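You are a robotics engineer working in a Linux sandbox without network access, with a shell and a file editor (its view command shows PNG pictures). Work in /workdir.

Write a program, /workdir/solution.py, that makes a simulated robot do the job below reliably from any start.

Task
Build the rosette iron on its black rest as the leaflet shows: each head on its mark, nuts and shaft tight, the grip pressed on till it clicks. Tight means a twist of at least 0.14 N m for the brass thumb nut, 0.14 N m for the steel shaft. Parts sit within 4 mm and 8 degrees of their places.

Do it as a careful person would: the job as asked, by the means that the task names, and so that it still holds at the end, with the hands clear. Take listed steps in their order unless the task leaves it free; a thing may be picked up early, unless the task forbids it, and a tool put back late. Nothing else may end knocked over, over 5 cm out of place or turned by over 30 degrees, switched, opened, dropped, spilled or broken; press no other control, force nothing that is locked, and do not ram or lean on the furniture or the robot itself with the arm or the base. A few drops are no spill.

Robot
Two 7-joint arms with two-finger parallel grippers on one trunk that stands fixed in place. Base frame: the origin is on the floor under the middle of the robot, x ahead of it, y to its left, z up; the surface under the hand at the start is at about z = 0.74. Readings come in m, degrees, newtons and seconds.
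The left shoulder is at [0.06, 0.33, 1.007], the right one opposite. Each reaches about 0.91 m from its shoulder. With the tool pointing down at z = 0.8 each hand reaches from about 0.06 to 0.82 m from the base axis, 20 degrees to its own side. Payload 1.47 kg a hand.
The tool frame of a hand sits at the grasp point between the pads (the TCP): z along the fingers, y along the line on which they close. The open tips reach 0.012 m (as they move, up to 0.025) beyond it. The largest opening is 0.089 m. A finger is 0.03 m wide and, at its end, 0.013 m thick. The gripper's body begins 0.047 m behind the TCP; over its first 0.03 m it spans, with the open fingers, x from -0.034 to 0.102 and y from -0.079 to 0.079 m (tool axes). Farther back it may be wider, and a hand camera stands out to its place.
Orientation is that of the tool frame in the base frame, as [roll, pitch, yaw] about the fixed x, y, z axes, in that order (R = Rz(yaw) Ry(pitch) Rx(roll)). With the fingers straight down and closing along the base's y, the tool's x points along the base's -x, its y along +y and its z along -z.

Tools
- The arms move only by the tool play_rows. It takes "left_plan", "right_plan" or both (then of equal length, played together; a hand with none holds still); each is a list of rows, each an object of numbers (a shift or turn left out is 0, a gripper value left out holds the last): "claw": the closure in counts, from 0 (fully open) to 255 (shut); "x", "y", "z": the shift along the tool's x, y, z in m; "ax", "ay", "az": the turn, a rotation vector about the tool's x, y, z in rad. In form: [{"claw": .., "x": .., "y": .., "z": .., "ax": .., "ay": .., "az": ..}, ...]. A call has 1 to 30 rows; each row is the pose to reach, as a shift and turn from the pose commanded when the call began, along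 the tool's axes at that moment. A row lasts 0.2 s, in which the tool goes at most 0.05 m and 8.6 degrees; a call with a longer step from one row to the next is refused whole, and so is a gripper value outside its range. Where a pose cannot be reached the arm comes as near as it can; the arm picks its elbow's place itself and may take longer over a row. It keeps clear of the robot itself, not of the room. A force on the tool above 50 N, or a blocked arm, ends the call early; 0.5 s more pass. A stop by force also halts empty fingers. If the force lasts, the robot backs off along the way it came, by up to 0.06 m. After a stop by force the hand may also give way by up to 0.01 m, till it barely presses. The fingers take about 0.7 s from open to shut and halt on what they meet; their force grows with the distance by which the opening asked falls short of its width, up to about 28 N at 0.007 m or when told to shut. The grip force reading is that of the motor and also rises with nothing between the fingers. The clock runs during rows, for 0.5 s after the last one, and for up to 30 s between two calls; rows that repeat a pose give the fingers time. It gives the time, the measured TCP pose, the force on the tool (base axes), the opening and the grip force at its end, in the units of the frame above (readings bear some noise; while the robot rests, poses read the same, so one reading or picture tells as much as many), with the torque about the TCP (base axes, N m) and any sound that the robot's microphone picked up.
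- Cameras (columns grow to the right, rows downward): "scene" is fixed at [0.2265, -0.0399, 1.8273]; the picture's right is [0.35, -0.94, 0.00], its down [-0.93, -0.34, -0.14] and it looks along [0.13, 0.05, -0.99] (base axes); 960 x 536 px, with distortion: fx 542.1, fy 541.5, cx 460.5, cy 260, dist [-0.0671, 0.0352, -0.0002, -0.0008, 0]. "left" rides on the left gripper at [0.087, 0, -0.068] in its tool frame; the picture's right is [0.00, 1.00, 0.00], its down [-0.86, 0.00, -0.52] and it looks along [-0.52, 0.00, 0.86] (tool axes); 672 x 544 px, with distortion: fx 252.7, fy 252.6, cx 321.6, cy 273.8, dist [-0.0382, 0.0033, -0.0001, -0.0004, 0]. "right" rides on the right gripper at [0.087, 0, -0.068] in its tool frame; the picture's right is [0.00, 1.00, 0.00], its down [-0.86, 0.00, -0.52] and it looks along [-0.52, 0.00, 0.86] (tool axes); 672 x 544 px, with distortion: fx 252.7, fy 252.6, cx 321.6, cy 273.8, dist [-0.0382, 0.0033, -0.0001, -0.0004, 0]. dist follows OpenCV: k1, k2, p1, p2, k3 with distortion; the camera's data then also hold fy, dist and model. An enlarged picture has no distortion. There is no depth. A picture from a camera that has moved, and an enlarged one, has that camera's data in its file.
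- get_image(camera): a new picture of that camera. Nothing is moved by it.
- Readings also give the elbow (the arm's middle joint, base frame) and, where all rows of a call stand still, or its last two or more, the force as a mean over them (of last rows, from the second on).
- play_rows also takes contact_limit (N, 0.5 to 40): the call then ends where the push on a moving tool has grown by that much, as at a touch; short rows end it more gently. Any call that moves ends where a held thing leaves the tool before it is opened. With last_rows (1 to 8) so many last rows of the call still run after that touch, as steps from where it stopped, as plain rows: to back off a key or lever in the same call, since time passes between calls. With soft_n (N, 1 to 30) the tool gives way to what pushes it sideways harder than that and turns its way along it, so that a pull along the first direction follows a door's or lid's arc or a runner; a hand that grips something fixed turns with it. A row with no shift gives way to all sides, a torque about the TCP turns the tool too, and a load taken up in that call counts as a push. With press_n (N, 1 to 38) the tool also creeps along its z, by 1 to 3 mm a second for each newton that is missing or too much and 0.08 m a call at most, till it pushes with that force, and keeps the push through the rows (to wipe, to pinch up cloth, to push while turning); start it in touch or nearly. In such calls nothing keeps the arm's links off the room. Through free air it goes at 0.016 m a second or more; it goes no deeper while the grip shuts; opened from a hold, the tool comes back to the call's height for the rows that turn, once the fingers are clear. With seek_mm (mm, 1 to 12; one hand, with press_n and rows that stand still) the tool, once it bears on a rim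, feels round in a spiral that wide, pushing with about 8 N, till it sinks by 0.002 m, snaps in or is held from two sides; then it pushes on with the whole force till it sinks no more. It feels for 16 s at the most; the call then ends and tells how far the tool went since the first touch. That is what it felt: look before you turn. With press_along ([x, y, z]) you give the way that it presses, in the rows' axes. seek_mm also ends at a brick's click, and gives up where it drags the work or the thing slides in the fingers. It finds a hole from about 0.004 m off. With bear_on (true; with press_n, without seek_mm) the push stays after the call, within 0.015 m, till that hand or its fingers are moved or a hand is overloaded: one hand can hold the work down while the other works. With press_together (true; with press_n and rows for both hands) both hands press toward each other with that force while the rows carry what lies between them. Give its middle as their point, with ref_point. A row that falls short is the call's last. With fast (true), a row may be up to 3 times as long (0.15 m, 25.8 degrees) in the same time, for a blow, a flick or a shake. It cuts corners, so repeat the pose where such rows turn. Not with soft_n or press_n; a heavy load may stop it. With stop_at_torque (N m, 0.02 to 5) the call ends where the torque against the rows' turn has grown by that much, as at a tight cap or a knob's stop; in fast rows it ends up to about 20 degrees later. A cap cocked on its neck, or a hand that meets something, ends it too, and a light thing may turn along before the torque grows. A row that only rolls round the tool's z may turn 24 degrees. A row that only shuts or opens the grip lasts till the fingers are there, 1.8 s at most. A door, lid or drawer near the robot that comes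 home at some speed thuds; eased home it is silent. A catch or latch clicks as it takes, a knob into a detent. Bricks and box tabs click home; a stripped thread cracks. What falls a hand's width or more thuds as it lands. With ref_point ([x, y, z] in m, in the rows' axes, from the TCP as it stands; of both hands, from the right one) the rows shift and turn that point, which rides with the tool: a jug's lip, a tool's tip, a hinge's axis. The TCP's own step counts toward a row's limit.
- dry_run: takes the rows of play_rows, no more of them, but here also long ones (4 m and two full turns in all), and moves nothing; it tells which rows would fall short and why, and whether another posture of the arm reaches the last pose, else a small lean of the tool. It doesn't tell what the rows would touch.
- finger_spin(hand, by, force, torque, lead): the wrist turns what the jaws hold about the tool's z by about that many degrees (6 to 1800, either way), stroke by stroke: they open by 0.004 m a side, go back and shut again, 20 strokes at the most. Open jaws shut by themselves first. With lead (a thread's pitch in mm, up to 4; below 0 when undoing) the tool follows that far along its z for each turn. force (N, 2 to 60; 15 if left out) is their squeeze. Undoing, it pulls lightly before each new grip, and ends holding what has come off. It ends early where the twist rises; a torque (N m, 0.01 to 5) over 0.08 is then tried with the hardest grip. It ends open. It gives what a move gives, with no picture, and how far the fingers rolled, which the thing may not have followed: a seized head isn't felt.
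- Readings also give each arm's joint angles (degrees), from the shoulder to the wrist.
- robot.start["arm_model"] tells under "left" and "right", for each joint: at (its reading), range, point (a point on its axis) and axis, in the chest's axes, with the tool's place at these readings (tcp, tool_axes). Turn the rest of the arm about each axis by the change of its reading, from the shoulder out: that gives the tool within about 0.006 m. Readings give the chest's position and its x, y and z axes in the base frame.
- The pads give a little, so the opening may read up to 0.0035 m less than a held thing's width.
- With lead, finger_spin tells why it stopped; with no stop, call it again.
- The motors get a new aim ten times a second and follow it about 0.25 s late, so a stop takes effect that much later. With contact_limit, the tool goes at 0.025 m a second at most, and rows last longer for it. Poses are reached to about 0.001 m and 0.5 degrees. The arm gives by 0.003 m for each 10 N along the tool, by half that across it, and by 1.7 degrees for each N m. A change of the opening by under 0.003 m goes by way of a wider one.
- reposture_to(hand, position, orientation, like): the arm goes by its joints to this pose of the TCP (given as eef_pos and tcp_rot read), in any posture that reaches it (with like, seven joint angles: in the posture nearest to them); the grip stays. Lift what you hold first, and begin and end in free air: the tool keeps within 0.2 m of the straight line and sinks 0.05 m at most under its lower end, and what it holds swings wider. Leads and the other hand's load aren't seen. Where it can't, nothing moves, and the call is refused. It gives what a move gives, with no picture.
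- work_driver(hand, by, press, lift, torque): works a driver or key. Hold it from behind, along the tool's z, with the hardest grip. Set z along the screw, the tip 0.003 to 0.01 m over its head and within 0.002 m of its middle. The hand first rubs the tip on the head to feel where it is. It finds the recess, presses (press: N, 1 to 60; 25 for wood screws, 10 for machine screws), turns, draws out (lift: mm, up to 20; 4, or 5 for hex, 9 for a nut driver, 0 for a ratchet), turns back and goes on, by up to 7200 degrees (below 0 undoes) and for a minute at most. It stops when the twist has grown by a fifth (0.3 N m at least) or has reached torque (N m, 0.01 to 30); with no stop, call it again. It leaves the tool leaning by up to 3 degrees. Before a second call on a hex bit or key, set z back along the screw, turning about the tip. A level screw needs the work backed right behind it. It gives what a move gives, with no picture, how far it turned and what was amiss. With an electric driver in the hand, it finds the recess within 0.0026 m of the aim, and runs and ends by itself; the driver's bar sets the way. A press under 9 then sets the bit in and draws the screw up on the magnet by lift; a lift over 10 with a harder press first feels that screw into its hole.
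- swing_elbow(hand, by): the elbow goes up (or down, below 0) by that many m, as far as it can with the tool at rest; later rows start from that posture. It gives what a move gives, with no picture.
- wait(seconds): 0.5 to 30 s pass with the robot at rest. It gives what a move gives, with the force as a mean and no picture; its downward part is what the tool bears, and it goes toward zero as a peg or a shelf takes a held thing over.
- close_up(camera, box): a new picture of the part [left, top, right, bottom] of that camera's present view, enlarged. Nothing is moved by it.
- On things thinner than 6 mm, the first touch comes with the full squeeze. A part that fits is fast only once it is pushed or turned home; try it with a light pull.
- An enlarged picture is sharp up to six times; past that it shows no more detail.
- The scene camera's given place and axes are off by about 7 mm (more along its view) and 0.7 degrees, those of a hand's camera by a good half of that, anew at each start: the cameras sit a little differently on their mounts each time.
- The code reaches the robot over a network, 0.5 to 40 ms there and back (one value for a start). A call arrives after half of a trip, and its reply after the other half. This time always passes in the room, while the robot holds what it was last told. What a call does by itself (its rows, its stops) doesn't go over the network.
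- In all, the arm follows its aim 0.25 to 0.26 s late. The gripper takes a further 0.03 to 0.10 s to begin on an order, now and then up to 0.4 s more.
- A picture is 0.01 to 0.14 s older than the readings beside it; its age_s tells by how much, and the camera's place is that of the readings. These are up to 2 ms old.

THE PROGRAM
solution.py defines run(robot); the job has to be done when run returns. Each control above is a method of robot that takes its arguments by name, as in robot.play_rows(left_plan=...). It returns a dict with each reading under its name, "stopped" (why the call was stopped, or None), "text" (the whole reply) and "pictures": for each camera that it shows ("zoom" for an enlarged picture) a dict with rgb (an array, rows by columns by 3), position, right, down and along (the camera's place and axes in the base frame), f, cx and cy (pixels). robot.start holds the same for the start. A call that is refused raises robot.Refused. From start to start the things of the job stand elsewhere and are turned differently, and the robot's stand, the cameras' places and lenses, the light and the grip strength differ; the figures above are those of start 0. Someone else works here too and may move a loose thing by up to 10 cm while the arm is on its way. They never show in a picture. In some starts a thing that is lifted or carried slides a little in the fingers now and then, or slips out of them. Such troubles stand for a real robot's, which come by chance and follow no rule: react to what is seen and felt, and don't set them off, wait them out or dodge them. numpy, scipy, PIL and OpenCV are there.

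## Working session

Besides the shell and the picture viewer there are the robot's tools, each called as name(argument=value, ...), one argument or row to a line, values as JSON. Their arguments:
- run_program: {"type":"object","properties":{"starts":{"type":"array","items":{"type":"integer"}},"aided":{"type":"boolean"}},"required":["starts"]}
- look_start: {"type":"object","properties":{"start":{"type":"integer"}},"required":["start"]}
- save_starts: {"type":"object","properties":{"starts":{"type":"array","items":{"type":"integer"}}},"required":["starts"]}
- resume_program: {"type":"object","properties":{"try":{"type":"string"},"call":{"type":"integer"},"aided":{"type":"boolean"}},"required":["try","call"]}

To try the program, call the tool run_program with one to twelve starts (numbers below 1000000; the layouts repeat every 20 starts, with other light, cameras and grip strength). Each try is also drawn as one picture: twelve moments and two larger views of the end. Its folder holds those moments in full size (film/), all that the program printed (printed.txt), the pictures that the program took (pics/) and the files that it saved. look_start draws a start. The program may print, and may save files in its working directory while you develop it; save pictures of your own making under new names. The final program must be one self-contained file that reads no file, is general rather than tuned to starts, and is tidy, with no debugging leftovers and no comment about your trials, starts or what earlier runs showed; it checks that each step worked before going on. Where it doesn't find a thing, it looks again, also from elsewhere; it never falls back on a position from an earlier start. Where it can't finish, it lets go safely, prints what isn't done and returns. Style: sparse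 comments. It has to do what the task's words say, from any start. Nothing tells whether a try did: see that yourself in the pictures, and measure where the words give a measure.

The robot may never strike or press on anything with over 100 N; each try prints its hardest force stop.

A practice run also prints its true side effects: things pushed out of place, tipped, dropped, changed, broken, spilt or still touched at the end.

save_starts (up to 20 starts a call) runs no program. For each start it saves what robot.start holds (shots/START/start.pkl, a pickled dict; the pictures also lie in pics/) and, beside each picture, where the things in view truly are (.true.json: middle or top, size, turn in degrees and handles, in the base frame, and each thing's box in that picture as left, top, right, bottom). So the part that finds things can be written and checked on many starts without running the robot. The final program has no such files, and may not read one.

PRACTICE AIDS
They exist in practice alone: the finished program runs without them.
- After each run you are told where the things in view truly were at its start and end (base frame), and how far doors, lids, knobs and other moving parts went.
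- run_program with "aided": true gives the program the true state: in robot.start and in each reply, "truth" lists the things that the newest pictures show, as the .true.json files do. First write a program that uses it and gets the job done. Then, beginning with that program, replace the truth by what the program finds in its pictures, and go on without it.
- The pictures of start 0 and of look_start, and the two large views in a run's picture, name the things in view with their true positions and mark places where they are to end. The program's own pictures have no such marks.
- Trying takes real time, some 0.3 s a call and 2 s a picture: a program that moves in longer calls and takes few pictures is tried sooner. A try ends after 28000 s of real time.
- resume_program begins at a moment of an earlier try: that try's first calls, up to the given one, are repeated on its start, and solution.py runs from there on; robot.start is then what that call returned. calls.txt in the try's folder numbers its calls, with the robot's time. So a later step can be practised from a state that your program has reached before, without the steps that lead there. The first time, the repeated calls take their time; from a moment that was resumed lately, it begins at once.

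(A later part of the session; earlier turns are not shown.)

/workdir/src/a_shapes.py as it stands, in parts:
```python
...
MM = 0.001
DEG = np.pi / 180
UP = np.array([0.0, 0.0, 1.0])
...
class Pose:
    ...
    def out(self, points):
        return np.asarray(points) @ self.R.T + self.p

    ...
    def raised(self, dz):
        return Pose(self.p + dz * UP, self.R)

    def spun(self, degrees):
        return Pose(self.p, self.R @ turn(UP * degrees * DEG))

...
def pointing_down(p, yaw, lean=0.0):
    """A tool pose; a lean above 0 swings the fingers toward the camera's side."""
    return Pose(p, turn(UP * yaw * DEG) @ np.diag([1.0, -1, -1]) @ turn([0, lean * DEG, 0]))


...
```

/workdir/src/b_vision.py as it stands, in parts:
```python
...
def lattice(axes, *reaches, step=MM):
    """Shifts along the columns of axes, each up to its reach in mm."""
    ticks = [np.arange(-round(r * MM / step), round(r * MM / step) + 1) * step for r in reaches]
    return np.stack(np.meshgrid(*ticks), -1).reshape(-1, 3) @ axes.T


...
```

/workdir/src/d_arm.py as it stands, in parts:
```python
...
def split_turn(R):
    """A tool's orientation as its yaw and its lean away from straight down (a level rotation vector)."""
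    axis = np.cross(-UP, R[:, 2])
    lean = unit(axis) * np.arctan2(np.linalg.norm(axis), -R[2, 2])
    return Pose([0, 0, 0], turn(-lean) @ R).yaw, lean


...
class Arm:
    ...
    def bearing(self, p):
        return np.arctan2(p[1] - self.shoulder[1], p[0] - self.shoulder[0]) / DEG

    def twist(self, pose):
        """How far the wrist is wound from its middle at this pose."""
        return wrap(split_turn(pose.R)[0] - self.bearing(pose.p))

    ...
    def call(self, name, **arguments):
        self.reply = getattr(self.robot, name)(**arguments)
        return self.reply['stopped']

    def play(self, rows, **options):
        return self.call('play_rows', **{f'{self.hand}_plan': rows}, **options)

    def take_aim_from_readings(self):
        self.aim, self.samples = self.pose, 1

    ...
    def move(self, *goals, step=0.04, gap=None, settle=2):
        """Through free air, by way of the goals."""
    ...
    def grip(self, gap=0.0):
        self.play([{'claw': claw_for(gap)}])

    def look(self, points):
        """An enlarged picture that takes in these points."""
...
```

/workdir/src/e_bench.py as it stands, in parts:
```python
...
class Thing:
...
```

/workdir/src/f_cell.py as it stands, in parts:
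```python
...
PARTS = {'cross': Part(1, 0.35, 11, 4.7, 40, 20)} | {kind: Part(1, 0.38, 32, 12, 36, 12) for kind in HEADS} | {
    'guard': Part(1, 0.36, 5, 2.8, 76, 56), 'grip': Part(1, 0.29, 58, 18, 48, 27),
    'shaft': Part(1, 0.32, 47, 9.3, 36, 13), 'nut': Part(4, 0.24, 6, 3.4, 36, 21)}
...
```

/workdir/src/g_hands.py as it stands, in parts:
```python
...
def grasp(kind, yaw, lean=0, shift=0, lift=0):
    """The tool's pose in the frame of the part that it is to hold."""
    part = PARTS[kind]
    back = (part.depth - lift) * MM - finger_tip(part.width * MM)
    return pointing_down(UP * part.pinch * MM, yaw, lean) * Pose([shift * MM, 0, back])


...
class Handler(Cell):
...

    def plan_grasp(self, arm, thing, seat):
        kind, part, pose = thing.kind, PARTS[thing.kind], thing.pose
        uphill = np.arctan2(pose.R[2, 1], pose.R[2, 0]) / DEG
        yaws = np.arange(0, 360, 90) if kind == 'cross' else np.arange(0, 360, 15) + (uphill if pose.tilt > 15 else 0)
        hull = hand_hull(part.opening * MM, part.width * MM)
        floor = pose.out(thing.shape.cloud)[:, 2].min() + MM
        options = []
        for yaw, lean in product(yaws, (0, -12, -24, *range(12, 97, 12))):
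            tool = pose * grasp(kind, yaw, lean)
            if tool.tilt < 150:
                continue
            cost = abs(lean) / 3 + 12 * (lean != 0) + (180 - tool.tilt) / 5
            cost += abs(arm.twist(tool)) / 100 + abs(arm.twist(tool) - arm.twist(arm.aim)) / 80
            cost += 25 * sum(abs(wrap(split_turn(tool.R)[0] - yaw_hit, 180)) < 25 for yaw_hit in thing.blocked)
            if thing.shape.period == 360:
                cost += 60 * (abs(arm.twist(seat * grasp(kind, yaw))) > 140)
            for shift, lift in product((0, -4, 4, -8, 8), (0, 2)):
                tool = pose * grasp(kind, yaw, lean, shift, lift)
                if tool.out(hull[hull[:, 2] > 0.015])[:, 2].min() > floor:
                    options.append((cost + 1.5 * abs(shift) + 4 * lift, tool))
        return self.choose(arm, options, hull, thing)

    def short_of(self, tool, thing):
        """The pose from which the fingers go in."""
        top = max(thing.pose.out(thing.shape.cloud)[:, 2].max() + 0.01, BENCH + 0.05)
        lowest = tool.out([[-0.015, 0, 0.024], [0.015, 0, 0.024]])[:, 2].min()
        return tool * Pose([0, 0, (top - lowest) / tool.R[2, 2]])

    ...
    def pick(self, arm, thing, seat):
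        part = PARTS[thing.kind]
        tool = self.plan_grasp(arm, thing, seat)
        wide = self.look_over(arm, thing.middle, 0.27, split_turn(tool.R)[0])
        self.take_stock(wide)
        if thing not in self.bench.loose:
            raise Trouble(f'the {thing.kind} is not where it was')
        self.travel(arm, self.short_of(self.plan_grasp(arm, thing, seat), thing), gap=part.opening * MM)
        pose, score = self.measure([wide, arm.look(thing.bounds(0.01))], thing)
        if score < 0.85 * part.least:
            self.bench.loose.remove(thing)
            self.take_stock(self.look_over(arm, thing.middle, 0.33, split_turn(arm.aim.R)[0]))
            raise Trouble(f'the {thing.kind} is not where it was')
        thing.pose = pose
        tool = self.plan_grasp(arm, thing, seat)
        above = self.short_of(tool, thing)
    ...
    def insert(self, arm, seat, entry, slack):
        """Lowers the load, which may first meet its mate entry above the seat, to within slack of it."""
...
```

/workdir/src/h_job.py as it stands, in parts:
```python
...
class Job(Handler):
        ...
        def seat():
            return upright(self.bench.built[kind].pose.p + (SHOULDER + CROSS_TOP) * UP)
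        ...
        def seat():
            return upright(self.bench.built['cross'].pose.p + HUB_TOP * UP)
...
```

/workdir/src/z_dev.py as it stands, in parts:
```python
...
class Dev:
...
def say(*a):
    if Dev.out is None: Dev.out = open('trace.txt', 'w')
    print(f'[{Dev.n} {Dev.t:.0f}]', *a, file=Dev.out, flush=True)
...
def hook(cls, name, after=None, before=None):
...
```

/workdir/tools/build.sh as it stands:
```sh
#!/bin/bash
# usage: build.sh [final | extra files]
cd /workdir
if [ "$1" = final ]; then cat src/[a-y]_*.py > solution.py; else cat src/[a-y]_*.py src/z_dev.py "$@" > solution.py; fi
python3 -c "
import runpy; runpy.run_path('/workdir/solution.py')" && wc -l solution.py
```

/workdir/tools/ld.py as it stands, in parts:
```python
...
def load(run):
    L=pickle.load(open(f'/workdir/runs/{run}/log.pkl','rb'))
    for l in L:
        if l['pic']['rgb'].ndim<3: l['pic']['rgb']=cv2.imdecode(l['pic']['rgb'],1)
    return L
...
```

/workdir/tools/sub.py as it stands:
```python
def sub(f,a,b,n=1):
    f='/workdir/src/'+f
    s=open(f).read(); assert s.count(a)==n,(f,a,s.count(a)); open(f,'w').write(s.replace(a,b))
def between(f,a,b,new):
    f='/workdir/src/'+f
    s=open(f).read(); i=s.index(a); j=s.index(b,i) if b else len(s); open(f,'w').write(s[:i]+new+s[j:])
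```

```bash
cd /workdir; python3 - <<'E'
import sys; sys.path.insert(0,'tools')
from sub import *
sub('g_hands.py','''    def plan_grasp(self, arm, thing, seat):
        kind, part, pose = thing.kind, PARTS[thing.kind], thing.pose
''','''    def plan_grasp(self, arm, thing, seat, leeway=0.0):
        kind, part, pose = thing.kind, PARTS[thing.kind], thing.pose.raised(leeway)
''')
sub('g_hands.py','''        tool = self.plan_grasp(arm, thing, seat)
        wide =''','''        tool = self.plan_grasp(arm, thing, seat, 0.01)
        wide =''')
sub('g_hands.py','self.short_of(self.plan_grasp(arm, thing, seat), thing)','self.short_of(self.plan_grasp(arm, thing, seat, 0.01), thing)')
E
cat > exp/x1.py <<'E'

# experiment: ways of screwing
def peek(arm, seat, tag):
    arm.look(seat.p + lattice(np.eye(3), 40, 40, 0, step=0.04) - 0.02 * UP)
    near = [t for t in Dev.truth if np.hypot(*(np.array(t['centre'][:2]) - seat.p[:2])) < 0.015 or 'rest' in t['name'] or 'cross' in t['name']]
    say('PEEK', tag, [(t['name'].split()[-2][:5] + t['name'].split()[-1][:3], t['centre'], t['yaw'], t['tilt']) for t in near])
def roll(arm, degrees, step=24, sink=0.0, lead=(), **options):
    n = int(np.ceil(abs(degrees) / step))
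    rows = list(lead) + [{'az': degrees * DEG * k / n, 'z': sink * k / n} for k in range(1, n + 1)]
    before = arm.aim
    stopped = arm.play(rows, **options)
    if stopped: arm.take_aim_from_readings()
    else:
        arm.aim = before.spun(degrees) * Pose([0, 0, sink])
        if 'press_n' in options: arm.aim.p[2] = arm.pose.p[2]
    return stopped
COUNT = [0]
def screw(self, arm, seat, pitch, name):
    kind = arm.load.kind; variant = COUNT[0] % 4 if kind == 'nut' else 4; COUNT[0] += 1
    z = (arm.pose * arm.load.pose).p[2]; wide = PARTS[kind].width * MM + 0.008
    arm.grip(wide); arm.load = None
    def centre(z, twist=None):
        yaw = split_turn(arm.aim.R)[0] if twist is None else arm.bearing(seat.p) + twist
        arm.move(Pose([*seat.p[:2], z]) * grasp(kind, yaw), step=0.005, settle=1)
    centre(z); peek(arm, seat, f'variant {variant} start')
    if variant == 3:
        for k in range(8):
            arm.call('finger_spin', hand=arm.hand, by=450, lead=pitch, torque=0.2); arm.take_aim_from_readings(); peek(arm, seat, k)
            if 'stopped' in arm.reply['text']: break
    else:
        press, last = {0: (3, 3), 1: (10, 20), 2: (None, 10), 4: (5, 10)}[variant]
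        back = grasp(kind, 0).p[2]
        for k in range(14):
            roll(arm, -(120 - arm.twist(arm.aim)))
            centre(max(z, seat.p[2]))
            o = {'press_n': press} if press else {'sink': pitch * MM * 240 / 360}
            stopped = roll(arm, 240, lead=[{'claw': 255}], stop_at_torque=0.08, **o)
            z = arm.pose.p[2] - back
            if stopped:
                peek(arm, seat, f'{k} snug')
                for torque in (0.12, 0.2):
                    arm.grip(wide)
                    if arm.twist(arm.aim) < -40: roll(arm, -100)
                    centre(seat.p[2])
                    stopped = roll(arm, 80, step=4, lead=[{'claw': 255}], stop_at_torque=torque, press_n=last)
                    peek(arm, seat, f'{k} tight {torque}')
            arm.grip(wide)
            if stopped: break
            peek(arm, seat, k)
    thing = self.bench.built[name] = Thing(kind, seat)
    arm.move(self.short_of(arm.aim, thing) * Pose([0, 0, -0.015]), step=0.025)
Job.screw = screw
def fingers(r, self, arm):
    pts = np.array([[x, y, z] for x in (-0.016, 0.016) for y in (-0.056, 0.056) for z in (-0.02, 0.014)])
    arm.move(pointing_down(arm.aim.p + [0, 0, 0.08], arm.bearing(arm.aim.p) - 70 * arm.side))
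    def finger_open(): arm.look(arm.pose.out(pts))
    finger_open(); arm.grip(0.021); arm.grip(0.021)
    def finger_half(): arm.look(arm.pose.out(pts * [1, 0.4, 1] + [0, 0, 0.012]))
    finger_half(); arm.grip(0.088)
hook(Cell, 'set_camera', fingers)
E
tools/build.sh exp/x1.py; (while true; do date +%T; free -m | sed -n 2p; sleep 60; done > /tmp/mem.log 2>&1 &)
```

```text
1480 solution.py
```

run_program(
  starts=[21,23,26,33,39,34,22,29],
  aided=true,
)

```text
start 21: the program ran to its end; ended at 603 s after 362 calls; force stops 0; side effects: none; picture: runs/013_start21/film.png
truly, at the start (base frame, m): star head middle [0.638, 0.17, 0.773], turned 166.0 degrees; heart head middle [0.433, 0.445, 0.778], turned -95.0 degrees; wheel head middle [0.654, 0.266, 0.773], turned -11.0 degrees; flower head middle [0.635, 0.081, 0.773], turned -178.0 degrees; steel cross middle [0.484, -0.016, 0.763], turned -78.0 degrees; copper splash guard middle [0.474, -0.176, 0.753], turned 112.0 degrees; brass thumb nut middle [0.549, -0.204, 0.754], turned 149.0 degrees; brass thumb nut middle [0.385, 0.142, 0.746], turned 155.0 degrees; brass thumb nut middle [0.796, -0.11, 0.746], turned -91.0 degrees; brass thumb nut middle [0.721, -0.14, 0.746], turned 41.0 degrees; steel shaft middle [0.61, -0.081, 0.799], turned -87.0 degrees; wooden grip middle [0.678, -0.26, 0.782], turned 58.0 degrees; black iron rest middle [0.5, 0.14, 0.746], turned -90.0 degrees; green drying board middle [0.511, -0.098, 0.759], turned -87.0 degrees; short mould wall middle [0.522, -0.375, 0.779], turned -90.0 degrees; green silicone mat middle [0.534, 0.425, 0.742], turned -83.0 degrees
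truly, at the end (base frame, m): star head middle [0.46, 0.178, 0.782], turned -158.0 degrees; heart head middle [0.455, 0.1, 0.782], turned -90.0 degrees; wheel head middle [0.539, 0.101, 0.782], turned 143.0 degrees; flower head middle [0.54, 0.181, 0.782], turned 171.0 degrees; steel cross middle [0.5, 0.141, 0.81], turned -89.0 degrees; copper splash guard middle [0.474, -0.176, 0.753], turned 112.0 degrees; brass thumb nut middle [0.459, 0.18, 0.81], turned -121.0 degrees; brass thumb nut middle [0.54, 0.181, 0.806], turned 108.0 degrees; brass thumb nut middle [0.796, -0.11, 0.746], turned -91.0 degrees; brass thumb nut middle [0.539, 0.101, 0.805], turned 176.0 degrees; steel shaft middle [0.61, -0.081, 0.799], turned -87.0 degrees; wooden grip middle [0.678, -0.26, 0.782], turned 58.0 degrees; long mould wall middle [0.42, -0.43, 0.779], turned -90.0 degrees; short mould wall middle [0.522, -0.375, 0.779], turned -90.0 degrees; long mould wall middle [0.47, -0.43, 0.779], turned -90.0 degrees; yellow mould pin middle [0.596, -0.355, 0.78], turned -90.0 degrees
the nut on the star head: the nut is not where it was
the nut on the heart head: the right hand has no room or reach there
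the nut on the heart head: the right hand has no room or reach there
the nut on the heart head: the right hand has no room or reach there
the nut on the heart head: the right hand has no room or reach there
the nut on the heart head: the right hand has no room or reach there
the nut on the heart head: the right hand has no room or reach there
593 FAILED the nut on the heart head
Not done: the nut on the heart head, the shaft, the guard, the grip
t 602.6 calls 362 cpu 103

start 23: the program ran to its end; ended at 1323 s after 726 calls; force stops 0; side effects: none; picture: runs/013_start23/film.png
truly, at the start (base frame, m): star head middle [0.466, 0.361, 0.778], turned 46.0 degrees; heart head middle [0.66, 0.415, 0.773], turned -162.0 degrees; wheel head middle [0.491, 0.528, 0.773], turned 123.0 degrees; flower head middle [0.348, 0.302, 0.776], turned 116.0 degrees; steel cross middle [0.475, -0.105, 0.763], turned -90.0 degrees; copper splash guard middle [0.529, -0.268, 0.745], turned 41.0 degrees; brass thumb nut middle [0.372, 0.023, 0.75], turned -178.0 degrees; brass thumb nut middle [0.429, -0.183, 0.754], turned -179.0 degrees; brass thumb nut middle [0.551, -0.185, 0.754], turned -32.0 degrees; brass thumb nut middle [0.667, -0.176, 0.746], turned -91.0 degrees; steel shaft middle [0.585, -0.093, 0.799], turned -90.0 degrees; wooden grip middle [0.587, 0.108, 0.782], turned 126.0 degrees; green silicone mat middle [0.486, 0.352, 0.742], turned -102.0 degrees; green drying board middle [0.485, -0.105, 0.759], turned -90.0 degrees; black iron rest middle [0.45, 0.14, 0.746], turned -90.0 degrees; yellow mould pin middle [0.546, -0.355, 0.78], turned -90.0 degrees
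truly, at the end (base frame, m): star head middle [0.406, 0.118, 0.786], turned 110.0 degrees; heart head middle [0.448, 0.074, 0.786], turned -110.0 degrees; wheel head middle [0.492, 0.033, 0.78], turned 2.0 degrees; flower head middle [0.522, 0.132, 0.786], turned -148.0 degrees; steel cross middle [0.468, 0.112, 0.791], turned -112.0 degrees; copper splash guard middle [0.529, -0.268, 0.745], turned 41.0 degrees; brass thumb nut middle [0.511, 0.09, 0.759], turned -48.0 degrees; brass thumb nut middle [0.412, 0.181, 0.755], turned 27.0 degrees; brass thumb nut middle [0.41, 0.179, 0.767], turned 123.0 degrees; brass thumb nut middle [0.446, 0.137, 0.755], turned 140.0 degrees; steel shaft middle [0.585, -0.093, 0.799], turned -90.0 degrees; wooden grip middle [0.587, 0.108, 0.782], turned 126.0 degrees; short mould wall middle [0.472, -0.375, 0.779], turned -90.0 degrees; yellow mould pin middle [0.546, -0.355, 0.78], turned -90.0 degrees; long mould wall middle [0.42, -0.43, 0.779], turned -90.0 degrees; yellow mould pin middle [0.546, -0.405, 0.78], turned -90.0 degrees
the nut on the star head: the right arm did not get through: it fell short
the nut on the heart head: the nut was not found
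the nut on the heart head: the nut was not found
the nut on the heart head: the nut was not found
the nut on the heart head: the nut was not found
the nut on the heart head: the nut was not found
the nut on the heart head: the nut was not found
1319 FAILED the nut on the heart head
Not done: the nut on the heart head, the shaft, the guard, the grip
t 1323.2 calls 726 cpu 290

start 26: the program ran to its end; ended at 1654 s after 890 calls; force stops 0; side effects: pressed on wallx+ with the arm or base; picture: runs/013_start26/film.png
truly, at the start (base frame, m): star head middle [0.476, 0.278, 0.778], turned -155.0 degrees; heart head middle [0.364, 0.297, 0.778], turned 35.0 degrees; wheel head middle [0.277, 0.281, 0.777], turned 67.0 degrees; flower head middle [0.535, 0.05, 0.773], turned -144.0 degrees; steel cross middle [0.382, -0.196, 0.763], turned 154.0 degrees; copper splash guard middle [0.586, -0.347, 0.749], turned 10.0 degrees; brass thumb nut middle [0.527, -0.426, 0.746], turned 77.0 degrees; brass thumb nut middle [0.582, -0.071, 0.746], turned -124.0 degrees; brass thumb nut middle [0.431, -0.418, 0.746], turned -16.0 degrees; brass thumb nut middle [0.347, -0.408, 0.746], turned 81.0 degrees; steel shaft middle [0.52, -0.219, 0.799], turned -86.0 degrees; wooden grip middle [0.431, 0.143, 0.787], turned -42.0 degrees; black iron rest middle [0.4, -0.01, 0.746], turned -90.0 degrees; yellow mould pin middle [0.496, -0.506, 0.78], turned -90.0 degrees; green silicone mat middle [0.389, 0.233, 0.742], turned -85.0 degrees; yellow mould pin middle [0.496, -0.555, 0.78], turned -90.0 degrees
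truly, at the end (base frame, m): star head middle [0.336, -0.017, 0.786], turned -107.0 degrees; heart head middle [0.319, -0.046, 0.765], turned 65.0 degrees; wheel head middle [0.441, -0.051, 0.783], turned -147.0 degrees; flower head middle [0.404, 0.018, 0.786], turned 139.0 degrees; steel cross middle [0.387, -0.035, 0.813], turned 117.0 degrees; copper splash guard middle [0.435, 0.033, 0.765], turned 8.0 degrees; brass thumb nut middle [0.404, 0.018, 0.814], turned -71.0 degrees; brass thumb nut middle [0.333, -0.016, 0.81], turned 26.0 degrees; brass thumb nut middle [0.441, -0.051, 0.806], turned -145.0 degrees; brass thumb nut middle [0.301, -0.04, 0.752], turned 72.0 degrees; steel shaft middle [0.498, -0.022, 0.755], turned 83.0 degrees; wooden grip middle [0.401, -0.012, 0.844], turned -60.0 degrees; yellow mould pin middle [0.496, -0.506, 0.78], turned -90.0 degrees; short mould wall middle [0.422, -0.525, 0.779], turned -90.0 degrees; yellow mould pin middle [0.496, -0.555, 0.78], turned -90.0 degrees; yellow mould pin middle [0.496, -0.605, 0.78], turned -90.0 degrees
the wheel head: the left arm did not get through: stopped in row 16 (left hand): the arm was blocked (forearm on something outside); the commanded pose is now the measured one
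the wheel head: the left arm did not get through: stopped in row 5 (left hand): the arm was blocked (forearm on something outside); the commanded pose is now the measured one
the wheel head: the wheel head is not on its mark
the cross: the cross did not go home
the cross: the right arm did not get through: stopped in row 8 (right hand): the held thing left the tool; the commanded pose is now the measured one
the nut on the star head: the fingers missed the nut
the nut on the star head: the nut is not where it was
the shaft: the right arm did not get through: stopped in row 8 (right hand): the held thing left the tool; the commanded pose is now the measured one
the guard: the right arm did not get through: stopped in row 17 (right hand): the held thing left the tool; the commanded pose is now the measured one
the grip: the left arm did not get through: it fell short
the grip: the grip was not found
the grip: the grip was not found
the grip: the grip was not found
the grip: the grip was not found
the grip: the grip was not found
1648 FAILED the grip
Not done: the grip
t 1653.8 calls 890 cpu 206

start 33: the program ran to its end; ended at 1474 s after 761 calls; force stops 0; side effects: none; picture: runs/013_start33/film.png
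truly, at the start (base frame, m): star head middle [0.262, 0.116, 0.773], turned 82.0 degrees; heart head middle [0.574, -0.009, 0.773], turned -142.0 degrees; wheel head middle [0.317, 0.277, 0.778], turned 175.0 degrees; flower head middle [0.459, 0.114, 0.778], turned 70.0 degrees; steel cross middle [0.461, -0.265, 0.763], turned 81.0 degrees; copper splash guard middle [0.534, -0.451, 0.753], turned 139.0 degrees; brass thumb nut middle [0.284, 0.043, 0.746], turned -131.0 degrees; brass thumb nut middle [0.572, -0.174, 0.746], turned 97.0 degrees; brass thumb nut middle [0.348, -0.437, 0.754], turned 46.0 degrees; brass thumb nut middle [0.267, -0.296, 0.746], turned -154.0 degrees; steel shaft middle [0.545, -0.328, 0.799], turned -90.0 degrees; wooden grip middle [0.358, -0.357, 0.79], turned 75.0 degrees; green silicone mat middle [0.399, 0.195, 0.742], turned -84.0 degrees; green drying board middle [0.445, -0.34, 0.759], turned -90.0 degrees; black iron rest middle [0.4, -0.06, 0.746], turned -90.0 degrees; iron leaflet middle [0.762, -0.104, 0.873], turned -81.0 degrees
truly, at the end (base frame, m): star head middle [0.351, -0.035, 0.786], turned 148.0 degrees; heart head middle [0.353, -0.101, 0.783], turned -59.0 degrees; wheel head middle [0.441, -0.101, 0.783], turned -38.0 degrees; flower head middle [0.431, -0.022, 0.785], turned 40.0 degrees; steel cross middle [0.398, -0.068, 0.812], turned 97.0 degrees; copper splash guard middle [0.414, -0.058, 0.817], turned -168.0 degrees; brass thumb nut middle [0.354, -0.031, 0.813], turned 18.0 degrees; brass thumb nut middle [0.434, -0.021, 0.813], turned -59.0 degrees; brass thumb nut middle [0.356, -0.098, 0.807], turned 11.0 degrees; brass thumb nut middle [0.441, -0.102, 0.806], turned 134.0 degrees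; steel shaft middle [0.38, 0.038, 0.754], turned 17.0 degrees; wooden grip middle [0.421, 0.04, 0.756], turned 120.0 degrees; yellow mould pin middle [0.496, -0.555, 0.78], turned -90.0 degrees; short mould wall middle [0.422, -0.575, 0.779], turned -90.0 degrees; yellow mould pin middle [0.496, -0.605, 0.78], turned -90.0 degrees; yellow mould pin middle [0.496, -0.655, 0.78], turned -90.0 degrees
the wheel head: the left arm did not get through: stopped in row 13 (left hand): the arm was blocked; the commanded pose is now the measured one
the nut on the flower head: the fingers met something beside the nut
the grip: the right arm did not get through: it fell short
the grip: the grip was not found
the grip: the grip was not found
the grip: the grip was not found
the grip: the grip was not found
the grip: the grip was not found
1468 FAILED the grip
Not done: the grip
t 1473.7 calls 761 cpu 195

start 39: the program ran to its end; ended at 750 s after 322 calls; force stops 0; side effects: none; picture: runs/013_start39/film.png
truly, at the start (base frame, m): star head middle [0.416, 0.264, 0.778], turned -104.0 degrees; heart head middle [0.514, 0.233, 0.773], turned 161.0 degrees; wheel head middle [0.366, 0.482, 0.777], turned 130.0 degrees; flower head middle [0.56, 0.144, 0.773], turned 161.0 degrees; steel cross middle [0.356, -0.283, 0.762], turned 84.0 degrees; copper splash guard middle [0.45, -0.083, 0.753], turned -47.0 degrees; brass thumb nut middle [0.565, 0.07, 0.746], turned -22.0 degrees; brass thumb nut middle [0.569, -0.006, 0.746], turned 86.0 degrees; brass thumb nut middle [0.281, 0.041, 0.746], turned 169.0 degrees; brass thumb nut middle [0.582, -0.119, 0.75], turned 53.0 degrees; steel shaft middle [0.535, -0.143, 0.799], turned -90.0 degrees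; wooden grip middle [0.517, 0.069, 0.782], turned -70.0 degrees; green silicone mat middle [0.417, 0.354, 0.742], turned -109.0 degrees; green drying board middle [0.435, -0.155, 0.759], turned -90.0 degrees; black iron rest middle [0.4, 0.09, 0.746], turned -90.0 degrees; yellow mould pin middle [0.496, -0.405, 0.78], turned -90.0 degrees
truly, at the end (base frame, m): star head middle [0.416, 0.264, 0.778], turned -104.0 degrees; heart head middle [0.514, 0.233, 0.773], turned 161.0 degrees; wheel head middle [0.373, 0.517, 0.773], turned 46.0 degrees; flower head middle [0.44, 0.131, 0.782], turned 150.0 degrees; steel cross middle [0.356, -0.283, 0.762], turned 84.0 degrees; copper splash guard middle [0.45, -0.083, 0.753], turned -47.0 degrees; brass thumb nut middle [0.565, 0.07, 0.746], turned -22.0 degrees; brass thumb nut middle [0.569, -0.006, 0.746], turned 86.0 degrees; brass thumb nut middle [0.281, 0.041, 0.746], turned 169.0 degrees; brass thumb nut middle [0.582, -0.119, 0.75], turned 53.0 degrees; steel shaft middle [0.535, -0.143, 0.799], turned -90.0 degrees; wooden grip middle [0.517, 0.069, 0.782], turned -70.0 degrees; yellow mould pin middle [0.496, -0.405, 0.78], turned -90.0 degrees; short mould wall middle [0.422, -0.425, 0.779], turned -90.0 degrees; yellow mould pin middle [0.496, -0.455, 0.78], turned -90.0 degrees; yellow mould pin middle [0.496, -0.505, 0.78], turned -90.0 degrees
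the wheel head: the left arm did not get through: stopped in row 5 (left hand): the arm was blocked (hand on something outside); the commanded pose is now the measured one
the wheel head: the left arm did not get through: it fell short
the wheel head: the wheel could not be taken square
the wheel head: the wheel could not be taken square
the wheel head: the wheel could not be taken square
the wheel head: the wheel could not be taken square
747 FAILED the wheel head
Not done: the wheel head, the star head, the heart head, the cross, the nut on the star head, the nut on the flower head, the nut on the heart head, the nut on the wheel head, the shaft, the guard, the grip
t 750.1 calls 322 cpu 195

start 34: the program ran to its end; ended at 1541 s after 819 calls; force stops 0; side effects: none; picture: runs/013_start34/film.png
truly, at the start (base frame, m): star head middle [0.659, 0.193, 0.773], turned -45.0 degrees; heart head middle [0.54, 0.26, 0.777], turned 100.0 degrees; wheel head middle [0.399, 0.411, 0.778], turned 77.0 degrees; flower head middle [0.363, 0.217, 0.773], turned 101.0 degrees; steel cross middle [0.557, -0.081, 0.763], turned 178.0 degrees; copper splash guard middle [0.616, -0.321, 0.745], turned 145.0 degrees; brass thumb nut middle [0.677, -0.025, 0.746], turned -105.0 degrees; brass thumb nut middle [0.467, -0.312, 0.746], turned 22.0 degrees; brass thumb nut middle [0.596, -0.224, 0.754], turned 132.0 degrees; brass thumb nut middle [0.383, 0.003, 0.746], turned 100.0 degrees; steel shaft middle [0.635, -0.143, 0.799], turned -90.0 degrees; wooden grip middle [0.658, 0.048, 0.782], turned 140.0 degrees; green drying board middle [0.535, -0.155, 0.759], turned -90.0 degrees; green silicone mat middle [0.507, 0.362, 0.742], turned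 -87.0 degrees; black iron rest middle [0.5, 0.09, 0.746], turned -90.0 degrees; yellow mould pin middle [0.596, -0.405, 0.78], turned -90.0 degrees
truly, at the end (base frame, m): star head middle [0.501, 0.199, 0.778], turned -148.0 degrees; heart head middle [0.464, 0.045, 0.782], turned 51.0 degrees; wheel head middle [0.54, 0.05, 0.782], turned -116.0 degrees; flower head middle [0.57, 0.168, 0.796], turned 93.0 degrees; steel cross middle [0.513, 0.143, 0.794], turned 153.0 degrees; copper splash guard middle [0.503, 0.128, 0.786], turned 164.0 degrees; brass thumb nut middle [0.46, 0.048, 0.809], turned -92.0 degrees; brass thumb nut middle [0.54, 0.05, 0.805], turned -9.0 degrees; brass thumb nut middle [0.562, 0.161, 0.817], turned -10.0 degrees; steel shaft middle [0.503, 0.017, 0.756], turned -2.0 degrees; wooden grip middle [0.499, 0.085, 0.791], turned 135.0 degrees; long mould wall middle [0.42, -0.48, 0.779], turned -90.0 degrees; short mould wall middle [0.522, -0.425, 0.779], turned -90.0 degrees; long mould wall middle [0.47, -0.48, 0.779], turned -90.0 degrees; yellow mould pin middle [0.596, -0.405, 0.78], turned -90.0 degrees; yellow mould pin middle [0.596, -0.455, 0.78], turned -90.0 degrees
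the grip: the left arm did not get through: it fell short
the grip: the grip was not found
the grip: the grip was not found
the grip: the grip was not found
the grip: the grip was not found
the grip: the grip was not found
1537 FAILED the grip
Not done: the grip
t 1540.8 calls 819 cpu 146

start 22: the program crashed; ended at 584 s after 318 calls; force stops 0; side effects: iron nut is still touched; picture: runs/013_start22/film.png
truly, at the start (base frame, m): star head middle [0.624, 0.121, 0.773], turned 179.0 degrees; heart head middle [0.48, 0.347, 0.778], turned 112.0 degrees; wheel head middle [0.472, 0.196, 0.778], turned -47.0 degrees; flower head middle [0.626, 0.229, 0.773], turned -113.0 degrees; steel cross middle [0.483, -0.293, 0.763], turned -77.0 degrees; copper splash guard middle [0.63, -0.056, 0.745], turned 54.0 degrees; brass thumb nut middle [0.454, 0.116, 0.746], turned -141.0 degrees; brass thumb nut middle [0.527, -0.4, 0.754], turned -41.0 degrees; brass thumb nut middle [0.515, -0.122, 0.746], turned 115.0 degrees; brass thumb nut middle [0.636, -0.358, 0.754], turned -40.0 degrees; steel shaft middle [0.587, -0.256, 0.799], turned -77.0 degrees; wooden grip middle [0.595, 0.034, 0.782], turned -45.0 degrees; green silicone mat middle [0.461, 0.263, 0.742], turned -90.0 degrees; black iron rest middle [0.45, -0.01, 0.746], turned -90.0 degrees; green drying board middle [0.492, -0.291, 0.759], turned -77.0 degrees; yellow mould pin middle [0.546, -0.505, 0.78], turned -90.0 degrees
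truly, at the end (base frame, m): star head middle [0.409, 0.03, 0.782], turned 132.0 degrees; heart head middle [0.404, -0.048, 0.782], turned -90.0 degrees; wheel head middle [0.489, -0.05, 0.782], turned -45.0 degrees; flower head middle [0.489, 0.03, 0.782], turned -148.0 degrees; steel cross middle [0.449, -0.008, 0.81], turned -91.0 degrees; copper splash guard middle [0.63, -0.056, 0.745], turned 54.0 degrees; brass thumb nut middle [0.489, 0.03, 0.806], turned 125.0 degrees; brass thumb nut middle [0.41, 0.031, 0.81], turned 99.0 degrees; brass thumb nut middle [0.548, -0.112, 0.746], turned 73.0 degrees; brass thumb nut middle [0.686, -0.34, 0.951], turned -64.0 degrees; steel shaft middle [0.587, -0.256, 0.799], turned -77.0 degrees; wooden grip middle [0.595, 0.034, 0.782], turned -45.0 degrees; yellow mould pin middle [0.546, -0.505, 0.78], turned -90.0 degrees; green drying board middle [0.492, -0.291, 0.759], turned -77.0 degrees; green silicone mat middle [0.461, 0.263, 0.742], turned -90.0 degrees; yellow mould pin middle [0.546, -0.555, 0.78], turned -90.0 degrees
the nut on the star head: the left arm did not get through: stopped in row 7 (left hand): the held thing left the tool; the commanded pose is now the measured one
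the nut on the star head: the right arm did not get through: stopped in row 7 (right hand): the held thing left the tool; the commanded pose is now the measured one
the nut on the wheel head: the right arm did not get through: stopped in row 7 (right hand): the held thing left the tool; the commanded pose is now the measured one
the nut on the wheel head: the nut is not where it was
the nut on the wheel head: the nut is not where it was
the nut on the wheel head: the right arm did not get through: it fell short
the nut on the wheel head: the right arm did not get through: it fell short
the nut on the wheel head: the right arm did not get through: it fell short
584 FAILED the nut on the wheel head
t 584.5 calls 318 cpu 132
Traceback (most recent call last):
  File "solution.py", line 1416, in run
    _run(Spy(robot))
    ~~~~^^^^^^^^^^^^
  File "solution.py", line 1355, in run
    Job(robot).build()
    ~~~~~~~~~~~~~~~~^^
  File "solution.py", line 1348, in build
    self.recover()
    ~~~~~~~~~~~~^^
  File "solution.py", line 1330, in recover
    self.set_down(arm, self.bench.rest)
    ~~~~~~~~~~~~~^^^^^^^^^^^^^^^^^^^^^^
  File "solution.py", line 1209, in set_down
    self.travel(arm, tool.raised(0.02))
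    ~~~~~~~~~~~^^^^^^^^^^^^^^^^^^^^^^^^
  File "solution.py", line 961, in travel
    arm.move(*(pose.raised(z - pose.p[2]) for pose in (arm.aim, goal) if pose.p[2] < z - MM), goal, gap=gap)
    ~~~~~~~~^^^^^^^^^^^^^^^^^^^^^^^^^^^^^^^^^^^^^^^^^^^^^^^^^^^^^^^^^^^^^^^^^^^^^^^^^^^^^^^^^^^^^^^^^^^^^^^^
  File "solution.py", line 704, in move
    raise Trouble(f'the {self.hand} arm did not get through: {stopped or "it fell short"}')
<run_path>.Trouble: the right arm did not get through: it fell short

start 29: the program ran to its end; ended at 1623 s after 845 calls; force stops 0; side effects: none; picture: runs/013_start29/film.png
truly, at the start (base frame, m): star head middle [0.654, 0.317, 0.773], turned -98.0 degrees; heart head middle [0.67, 0.419, 0.773], turned -102.0 degrees; wheel head middle [0.492, 0.493, 0.773], turned -102.0 degrees; flower head middle [0.438, 0.221, 0.777], turned 103.0 degrees; steel cross middle [0.514, -0.081, 0.763], turned -17.0 degrees; copper splash guard middle [0.389, -0.235, 0.752], turned 169.0 degrees; brass thumb nut middle [0.391, 0.004, 0.746], turned 13.0 degrees; brass thumb nut middle [0.489, -0.324, 0.746], turned -118.0 degrees; brass thumb nut middle [0.721, -0.153, 0.746], turned 88.0 degrees; brass thumb nut middle [0.735, -0.243, 0.746], turned -17.0 degrees; steel shaft middle [0.635, -0.143, 0.799], turned -90.0 degrees; wooden grip middle [0.633, 0.176, 0.782], turned 11.0 degrees; green silicone mat middle [0.51, 0.325, 0.742], turned -90.0 degrees; black iron rest middle [0.5, 0.09, 0.746], turned -90.0 degrees; green drying board middle [0.535, -0.155, 0.759], turned -90.0 degrees
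truly, at the end (base frame, m): star head middle [0.463, 0.129, 0.782], turned -128.0 degrees; heart head middle [0.464, 0.054, 0.782], turned 140.0 degrees; wheel head middle [0.54, 0.051, 0.782], turned -3.0 degrees; flower head middle [0.54, 0.131, 0.782], turned 50.0 degrees; steel cross middle [0.501, 0.091, 0.81], turned 0.0 degrees; copper splash guard middle [0.501, 0.09, 0.869], turned -170.0 degrees; brass thumb nut middle [0.54, 0.131, 0.808], turned -16.0 degrees; brass thumb nut middle [0.41, 0.065, 0.746], turned -75.0 degrees; brass thumb nut middle [0.54, 0.051, 0.805], turned 110.0 degrees; brass thumb nut middle [0.485, 0.201, 0.746], turned 42.0 degrees; steel shaft middle [0.501, 0.091, 0.867], turned 130.0 degrees; wooden grip middle [0.501, 0.091, 0.917], turned -8.0 degrees; long mould wall middle [0.42, -0.48, 0.779], turned -90.0 degrees; short mould wall middle [0.522, -0.425, 0.779], turned -90.0 degrees; long mould wall middle [0.47, -0.48, 0.779], turned -90.0 degrees; yellow mould pin middle [0.596, -0.406, 0.78], turned -90.0 degrees
the nut on the star head: the fingers met something beside the nut
the nut on the star head: the nut did not go home
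the nut on the star head: the right arm did not get through: it fell short
the grip: the left arm did not get through: it fell short
the grip: the grip was not found
the grip: the grip was not found
the grip: the grip was not found
the grip: the grip was not found
the grip: the grip was not found
1619 FAILED the grip
Not done: the grip
t 1622.9 calls 845 cpu 168
```

```bash
cd /workdir; sort -k3 -n -t' ' <(grep Mem /tmp/mem.log | awk '{print $3}') | sort -n | tail -1; for r in 21 29; do echo == $r; grep -E "PEEK|STEP the (nut|shaft|guard|grip)|TROUBLE" runs/013_start$r/trace.txt | python3 -c "
import sys,re
for l in sys.stdin:
    l=re.sub(r\"\\('(ironres|steelcro)', \\[([^\\]]*)\\], ([-0-9.]*), [0-9]*\\),?\",r'\\1:\\3',l); l=l.replace('thumbnut','n').replace('\\'','').replace(', ',' ').replace('0.','.')
    print(l.rstrip()[:170])"; done
```

```text
1240
== 21
[137 236] STEP the nut on the flower head
[152 265] PEEK variant 0 start [(flowehea [.54 .18 .782] -152.0 0) steelcro:-9.0 (n [.54 .18 .811] -176.0 0) ironres:-9.0]
[157 274] PEEK 0 [(flowehea [.539 .18 .782] -154.0 0) steelcro:-9.0 (n [.539 .18 .81] -57.0 0) ironres:-9.0]
[162 282] PEEK 1 [(flowehea [.539 .18 .782] -155.0 0) steelcro:-9.0 (n [.539 .18 .81] 63.0 0) ironres:-9.0]
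[167 290] PEEK 2 [(flowehea [.539 .181 .782] -155.0 0) steelcro:-9.0 (n [.539 .181 .809] -175.0 0) ironres:-9.0]
[172 300] PEEK 3 [(flowehea [.539 .18 .782] -164.0 0) steelcro:-9.0 (n [.539 .18 .808] -61.0 0) ironres:-9.0]
[177 308] PEEK 4 [(flowehea [.539 .18 .782] -164.0 0) steelcro:-9.0 (n [.539 .18 .808] 59.0 0) ironres:-9.0]
[181 314] PEEK 5 snug [(flowehea [.539 .18 .782] -168.0 0) steelcro:-91.0 (n [.539 .18 .808] 3.0 0) ironres:-9.0]
[185 321] PEEK 5 tight .12 [(flowehea [.54 .18 .782] -172.0 0) steelcro:-91.0 (n [.54 .18 .807] -49.0 0) ironres:-9.0]
[189 330] PEEK 5 tight .2 [(flowehea [.539 .18 .782] -176.0 0) steelcro:-9.0 (n [.539 .18 .807] -128.0 0) ironres:-9.0]
[191 331] PEEK 5 [(flowehea [.539 .18 .782] -176.0 0) steelcro:-9.0 (n [.539 .18 .807] -128.0 0) ironres:-9.0]
[195 339] PEEK 6 snug [(flowehea [.539 .18 .782] -179.0 0) steelcro:-9.0 (n [.539 .18 .807] 39.0 0) ironres:-9.0]
[200 351] PEEK 6 tight .12 [(flowehea [.539 .181 .782] 18.0 0) steelcro:-9.0 (n [.539 .181 .806] -38.0 0) ironres:-9.0]
[205 360] PEEK 6 tight .2 [(flowehea [.539 .18 .782] 178.0 0) steelcro:-9.0 (n [.539 .18 .806] -122.0 0) ironres:-9.0]
[207 361] PEEK 6 [(flowehea [.539 .18 .782] 178.0 0) steelcro:-9.0 (n [.539 .18 .806] -122.0 0) ironres:-9.0]
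[211 366] PEEK 7 snug [(flowehea [.539 .18 .782] 177.0 0) steelcro:-91.0 (n [.539 .18 .806] -13.0 0) ironres:-9.0]
[215 373] PEEK 7 tight .12 [(flowehea [.539 .18 .782] 177.0 0) steelcro:-91.0 (n [.539 .181 .806] 151.0 0) ironres:-9.0]
[219 380] PEEK 7 tight .2 [(flowehea [.54 .181 .782] 171.0 0) steelcro:-9.0 (n [.54 .181 .806] 108.0 0) ironres:-9.0]
[222 382] STEP the nut on the star head
[231 400] TROUBLE the nut is not where it was
[249 430] PEEK variant 1 start [(starhea [.461 .179 .782] -162.0 0) steelcro:-9.0 (n [.46 .181 .811] -142.0 0) ironres:-9.0]
[254 438] PEEK 0 [(starhea [.461 .179 .782] -162.0 0) steelcro:-9.0 (n [.46 .181 .81] -31.0 0) ironres:-9.0]
[258 444] PEEK 1 snug [(starhea [.461 .179 .782] -162.0 0) steelcro:-9.0 (n [.46 .182 .81] -78.0 0) ironres:-9.0]
[262 448] PEEK 1 tight .12 [(starhea [.462 .179 .782] -16.0 1) steelcro:-89.0 (n [.461 .182 .81] -81.0 1) ironres:-9.0]
[266 454] PEEK 1 tight .2 [(starhea [.462 .179 .782] -16.0 0) steelcro:-9.0 (n [.461 .181 .81] -122.0 0) ironres:-9.0]
[269 457] STEP the nut on the wheel head
[290 494] PEEK variant 2 start [(wheelhea [.539 .101 .782] -1.0 0) steelcro:-91.0 (n [.539 .101 .811] 47.0 0) ironres:-9.0]
[295 500] PEEK 0 [(wheelhea [.54 .101 .782] -82.0 0) steelcro:-9.0 (n [.54 .101 .811] 172.0 0) ironres:-9.0]
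[300 508] PEEK 1 [(wheelhea [.54 .101 .782] 55.0 0) steelcro:-91.0 (n [.54 .101 .81] -68.0 0) ironres:-9.0]
[305 516] PEEK 2 [(wheelhea [.539 .101 .782] 13.0 0) steelcro:-91.0 (n [.539 .101 .81] 52.0 0) ironres:-9.0]
[310 523] PEEK 3 [(wheelhea [.54 .101 .782] -26.0 0) steelcro:-9.0 (n [.54 .101 .809] 173.0 0) ironres:-9.0]
[315 531] PEEK 4 [(wheelhea [.54 .101 .782] -32.0 0) steelcro:-9.0 (n [.54 .101 .809] -68.0 0) ironres:-9.0]
[320 538] PEEK 5 [(wheelhea [.539 .101 .782] -39.0 0) steelcro:-9.0 (n [.539 .101 .808] 52.0 0) ironres:-9.0]
[325 546] PEEK 6 [(wheelhea [.539 .1 .782] -86.0 0) steelcro:-9.0 (n [.539 .1 .808] 173.0 0) ironres:-9.0]
[330 554] PEEK 7 [(wheelhea [.54 .1 .782] -146.0 0) steelcro:-9.0 (n [.54 .1 .807] -67.0 0) ironres:-9.0]
[335 561] PEEK 8 [(wheelhea [.539 .1 .782] 168.0 0) steelcro:-9.0 (n [.539 .1 .806] 53.0 0) ironres:-9.0]
[340 569] PEEK 9 [(wheelhea [.541 .1 .782] 152.0 0) steelcro:-9.0 (n [.541 .1 .806] 174.0 0) ironres:-9.0]
[345 576] PEEK 10 [(wheelhea [.539 .101 .782] 145.0 0) steelcro:-9.0 (n [.539 .101 .805] -67.0 0) ironres:-9.0]
[349 583] PEEK 11 snug [(wheelhea [.54 .101 .782] 144.0 0) steelcro:-88.0 (n [.54 .101 .805] -172.0 0) ironres:-9.0]
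[353 587] PEEK 11 tight .12 [(wheelhea [.54 .101 .782] 144.0 0) steelcro:-88.0 (n [.54 .101 .805] -176.0 0) ironres:-9.0]
[357 591] PEEK 11 tight .2 [(wheelhea [.539 .101 .782] 143.0 0) steelcro:-89.0 (n [.539 .101 .805] 176.0 0) ironres:-9.0]
[360 593] STEP the nut on the heart head
[360 593] TROUBLE the right hand has no room or reach there
[360 593] TROUBLE the right hand has no room or reach there
[360 593] TROUBLE the right hand has no room or reach there
[360 593] TROUBLE the right hand has no room or reach there
[360 593] TROUBLE the right hand has no room or reach there
[360 593] TROUBLE the right hand has no room or reach there
== 29
[135 236] STEP the nut on the flower head
[154 272] PEEK variant 0 start [(flowehea [.539 .13 .782] 91.0 0) steelcro:.0 (n [.539 .13 .811] 45.0 0) ironres:-9.0]
[159 280] PEEK 0 [(flowehea [.54 .131 .782] 89.0 0) steelcro:.0 (n [.54 .131 .81] 165.0 0) ironres:-9.0]
[164 289] PEEK 1 [(flowehea [.54 .131 .782] 89.0 0) steelcro:.0 (n [.54 .131 .81] -74.0 0) ironres:-9.0]
[169 297] PEEK 2 [(flowehea [.541 .131 .782] 89.0 0) steelcro:-1.0 (n [.541 .131 .809] 45.0 0) ironres:-9.0]
[173 304] PEEK 3 snug [(flowehea [.541 .13 .782] 86.0 0) steelcro:.0 (n [.541 .13 .809] -26.0 0) ironres:-9.0]
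[177 311] PEEK 3 tight .12 [(flowehea [.54 .131 .782] 83.0 1) steelcro:1.0 (n [.54 .131 .809] -105.0 1) ironres:-9.0]
[181 322] PEEK 3 tight .2 [(flowehea [.54 .131 .782] 78.0 0) steelcro:.0 (n [.54 .131 .808] 176.0 0) ironres:-9.0]
[183 323] PEEK 3 [(flowehea [.54 .131 .782] 78.0 0) steelcro:.0 (n [.54 .131 .808] 176.0 0) ironres:-9.0]
[187 329] PEEK 4 snug [(flowehea [.54 .13 .782] 77.0 0) steelcro:-2.0 (n [.54 .13 .808] 168.0 0) ironres:-9.0]
[191 336] PEEK 4 tight .12 [(flowehea [.539 .13 .782] 75.0 0) steelcro:-1.0 (n [.539 .13 .808] 88.0 0) ironres:-9.0]
[195 346] PEEK 4 tight .2 [(flowehea [.54 .131 .782] 72.0 1) steelcro:.0 (n [.54 .131 .808] 6.0 1) ironres:-9.0]
[197 347] PEEK 4 [(flowehea [.54 .131 .782] 72.0 0) steelcro:.0 (n [.54 .131 .808] 6.0 0) ironres:-9.0]
[201 352] PEEK 5 snug [steelcro:7.0 ironres:-9.0]
[205 356] PEEK 5 tight .12 [steelcro:8.0 ironres:-9.0]
[209 362] PEEK 5 tight .2 [(flowehea [.53 .125 .786] 52.0 4) steelcro:-1.0 (n [.531 .126 .812] -14.0 4) ironres:-9.0]
[212 365] STEP the nut on the star head
[220 384] TROUBLE the fingers met something beside the nut
[237 427] TROUBLE the nut did not go home
[259 488] TROUBLE the right arm did not get through: it fell short
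[283 538] PEEK variant 1 start [(starhea [.454 .123 .784] -115.0 5) steelcro:4.0 ironres:-9.0]
[287 543] PEEK 0 snug [(starhea [.456 .124 .784] -123.0 5) steelcro:3.0 ironres:-9.0]
[291 547] PEEK 0 tight .12 [(starhea [.456 .126 .784] -123.0 5) steelcro:3.0 ironres:-9.0]
[295 552] PEEK 0 tight .2 [(starhea [.456 .126 .784] -123.0 5) steelcro:2.0 ironres:-9.0]
[298 554] STEP the nut on the wheel head
[313 584] PEEK variant 2 start [(wheelhea [.54 .05 .782] -178.0 0) steelcro:3.0 (n [.54 .05 .811] -78.0 0) ironres:-9.0]
[318 592] PEEK 0 [(wheelhea [.54 .051 .782] 88.0 0) steelcro:3.0 (n [.54 .051 .811] 42.0 0) ironres:-9.0]
[323 599] PEEK 1 [(wheelhea [.54 .05 .782] -4.0 0) steelcro:3.0 (n [.54 .05 .81] 162.0 0) ironres:-9.0]
[328 606] PEEK 2 [(wheelhea [.54 .051 .782] -82.0 0) steelcro:3.0 (n [.54 .051 .81] -78.0 0) ironres:-9.0]
[333 614] PEEK 3 [(wheelhea [.54 .051 .782] 162.0 0) steelcro:3.0 (n [.54 .051 .809] 42.0 0) ironres:-9.0]
[338 622] PEEK 4 [(wheelhea [.54 .051 .782] 103.0 0) steelcro:3.0 (n [.54 .051 .809] 162.0 0) ironres:-9.0]
[343 630] PEEK 5 [(wheelhea [.539 .051 .782] 97.0 0) steelcro:3.0 (n [.539 .051 .808] -78.0 0) ironres:-9.0]
[348 637] PEEK 6 [(wheelhea [.54 .051 .782] -2.0 0) steelcro:3.0 (n [.54 .051 .808] 42.0 0) ironres:-9.0]
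[353 645] PEEK 7 [(wheelhea [.539 .051 .782] -18.0 0) steelcro:3.0 (n [.539 .051 .807] 163.0 0) ironres:-9.0]
[358 652] PEEK 8 [(wheelhea [.539 .051 .782] -151.0 0) steelcro:3.0 (n [.539 .051 .807] -77.0 0) ironres:-9.0]
[363 660] PEEK 9 [(wheelhea [.539 .051 .782] 76.0 0) steelcro:3.0 (n [.539 .051 .807] 43.0 0) ironres:-9.0]
[368 668] PEEK 10 [(wheelhea [.539 .05 .782] 36.0 0) steelcro:3.0 (n [.539 .05 .806] 163.0 0) ironres:-9.0]
[373 675] PEEK 11 [(wheelhea [.54 .051 .782] -1.0 0) steelcro:3.0 (n [.54 .051 .806] -77.0 0) ironres:-9.0]
[377 683] PEEK 12 snug [(wheelhea [.54 .05 .784] -1.0 1) steelcro:3.0 (n [.539 .05 .807] 11.0 1) ironres:-9.0]
[382 689] PEEK 12 tight .12 [(wheelhea [.54 .05 .783] .0 2) steelcro:4.0 (n [.541 .05 .806] 112.0 2) ironres:-9.0]
[386 693] PEEK 12 tight .2 [(wheelhea [.54 .05 .783] -1.0 2) steelcro:3.0 (n [.54 .049 .806] 112.0 2) ironres:-9.0]
[389 695] STEP the nut on the heart head
[409 747] PEEK variant 3 start [(hearthea [.455 .045 .784] -67.0 5) steelcro:3.0 ironres:-9.0]
[411 767] PEEK 0 [(hearthea [.458 .053 .782] -161.0 0) steelcro:1.0 ironres:-9.0]
[413 802] PEEK 1 [(hearthea [.461 .052 .782] 163.0 0) steelcro:1.0 ironres:-9.0]
[415 830] PEEK 2 [(hearthea [.464 .051 .782] 125.0 0) steelcro:1.0 ironres:-9.0]
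[417 865] PEEK 3 [(hearthea [.466 .048 .782] 87.0 0) steelcro:1.0 ironres:-9.0]
[419 893] PEEK 4 [(hearthea [.464 .044 .782] 21.0 0) steelcro:1.0 ironres:-9.0]
[421 928] PEEK 5 [(hearthea [.457 .047 .782] -59.0 0) steelcro:1.0 ironres:-9.0]
[423 956] PEEK 6 [(hearthea [.457 .052 .782] -131.0 0) steelcro:.0 ironres:-9.0]
[425 992] PEEK 7 [(hearthea [.464 .053 .782] 139.0 0) steelcro:.0 ironres:-9.0]
[427 993] STEP the shaft
[446 1024] PEEK variant 4 start [steelcro:2.0 (steelsha [.499 .087 .871] -6.0 1) ironres:-9.0]
[451 1032] PEEK 0 [steelcro:.0 (steelsha [.5 .088 .87] 59.0 1) ironres:-9.0]
[456 1041] PEEK 1 [steelcro:.0 (steelsha [.5 .089 .869] 179.0 1) ironres:-9.0]
[461 1049] PEEK 2 [steelcro:-1.0 (steelsha [.501 .091 .869] 148.0 1) ironres:-9.0]
[466 1058] PEEK 3 [steelcro:-1.0 (steelsha [.5 .089 .869] 148.0 1) ironres:-9.0]
[471 1067] PEEK 4 [steelcro:-1.0 (steelsha [.501 .09 .869] 145.0 1) ironres:-9.0]
[476 1076] PEEK 5 [steelcro:-1.0 (steelsha [.501 .09 .868] 142.0 1) ironres:-9.0]
[481 1085] PEEK 6 [steelcro:-1.0 (steelsha [.5 .091 .867] 142.0 0) ironres:-9.0]
[486 1094] PEEK 7 [steelcro:.0 (steelsha [.5 .091 .867] 139.0 0) ironres:-9.0]
[491 1102] PEEK 8 [steelcro:.0 (steelsha [.5 .091 .867] 137.0 0) ironres:-9.0]
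[496 1111] PEEK 9 [steelcro:1.0 (steelsha [.5 .091 .867] 136.0 0) ironres:-9.0]
[501 1120] PEEK 10 [steelcro:.0 (steelsha [.501 .091 .867] 136.0 0) ironres:-9.0]
[506 1129] PEEK 11 [steelcro:.0 (steelsha [.501 .091 .867] 135.0 0) ironres:-9.0]
[511 1138] PEEK 12 [steelcro:-1.0 (steelsha [.5 .09 .867] 134.0 0) ironres:-9.0]
[516 1147] PEEK 13 [steelcro:-1.0 (steelsha [.501 .09 .867] 133.0 0) ironres:-9.0]
[518 1149] STEP the guard
[531 1174] STEP the grip
[555 1216] TROUBLE the left arm did not get through: it fell short
[611 1294] TROUBLE the grip was not found
[669 1375] TROUBLE the grip was not found
[727 1455] TROUBLE the grip was not found
[785 1537] TROUBLE the grip was not found
[843 1619] TROUBLE the grip was not found
```

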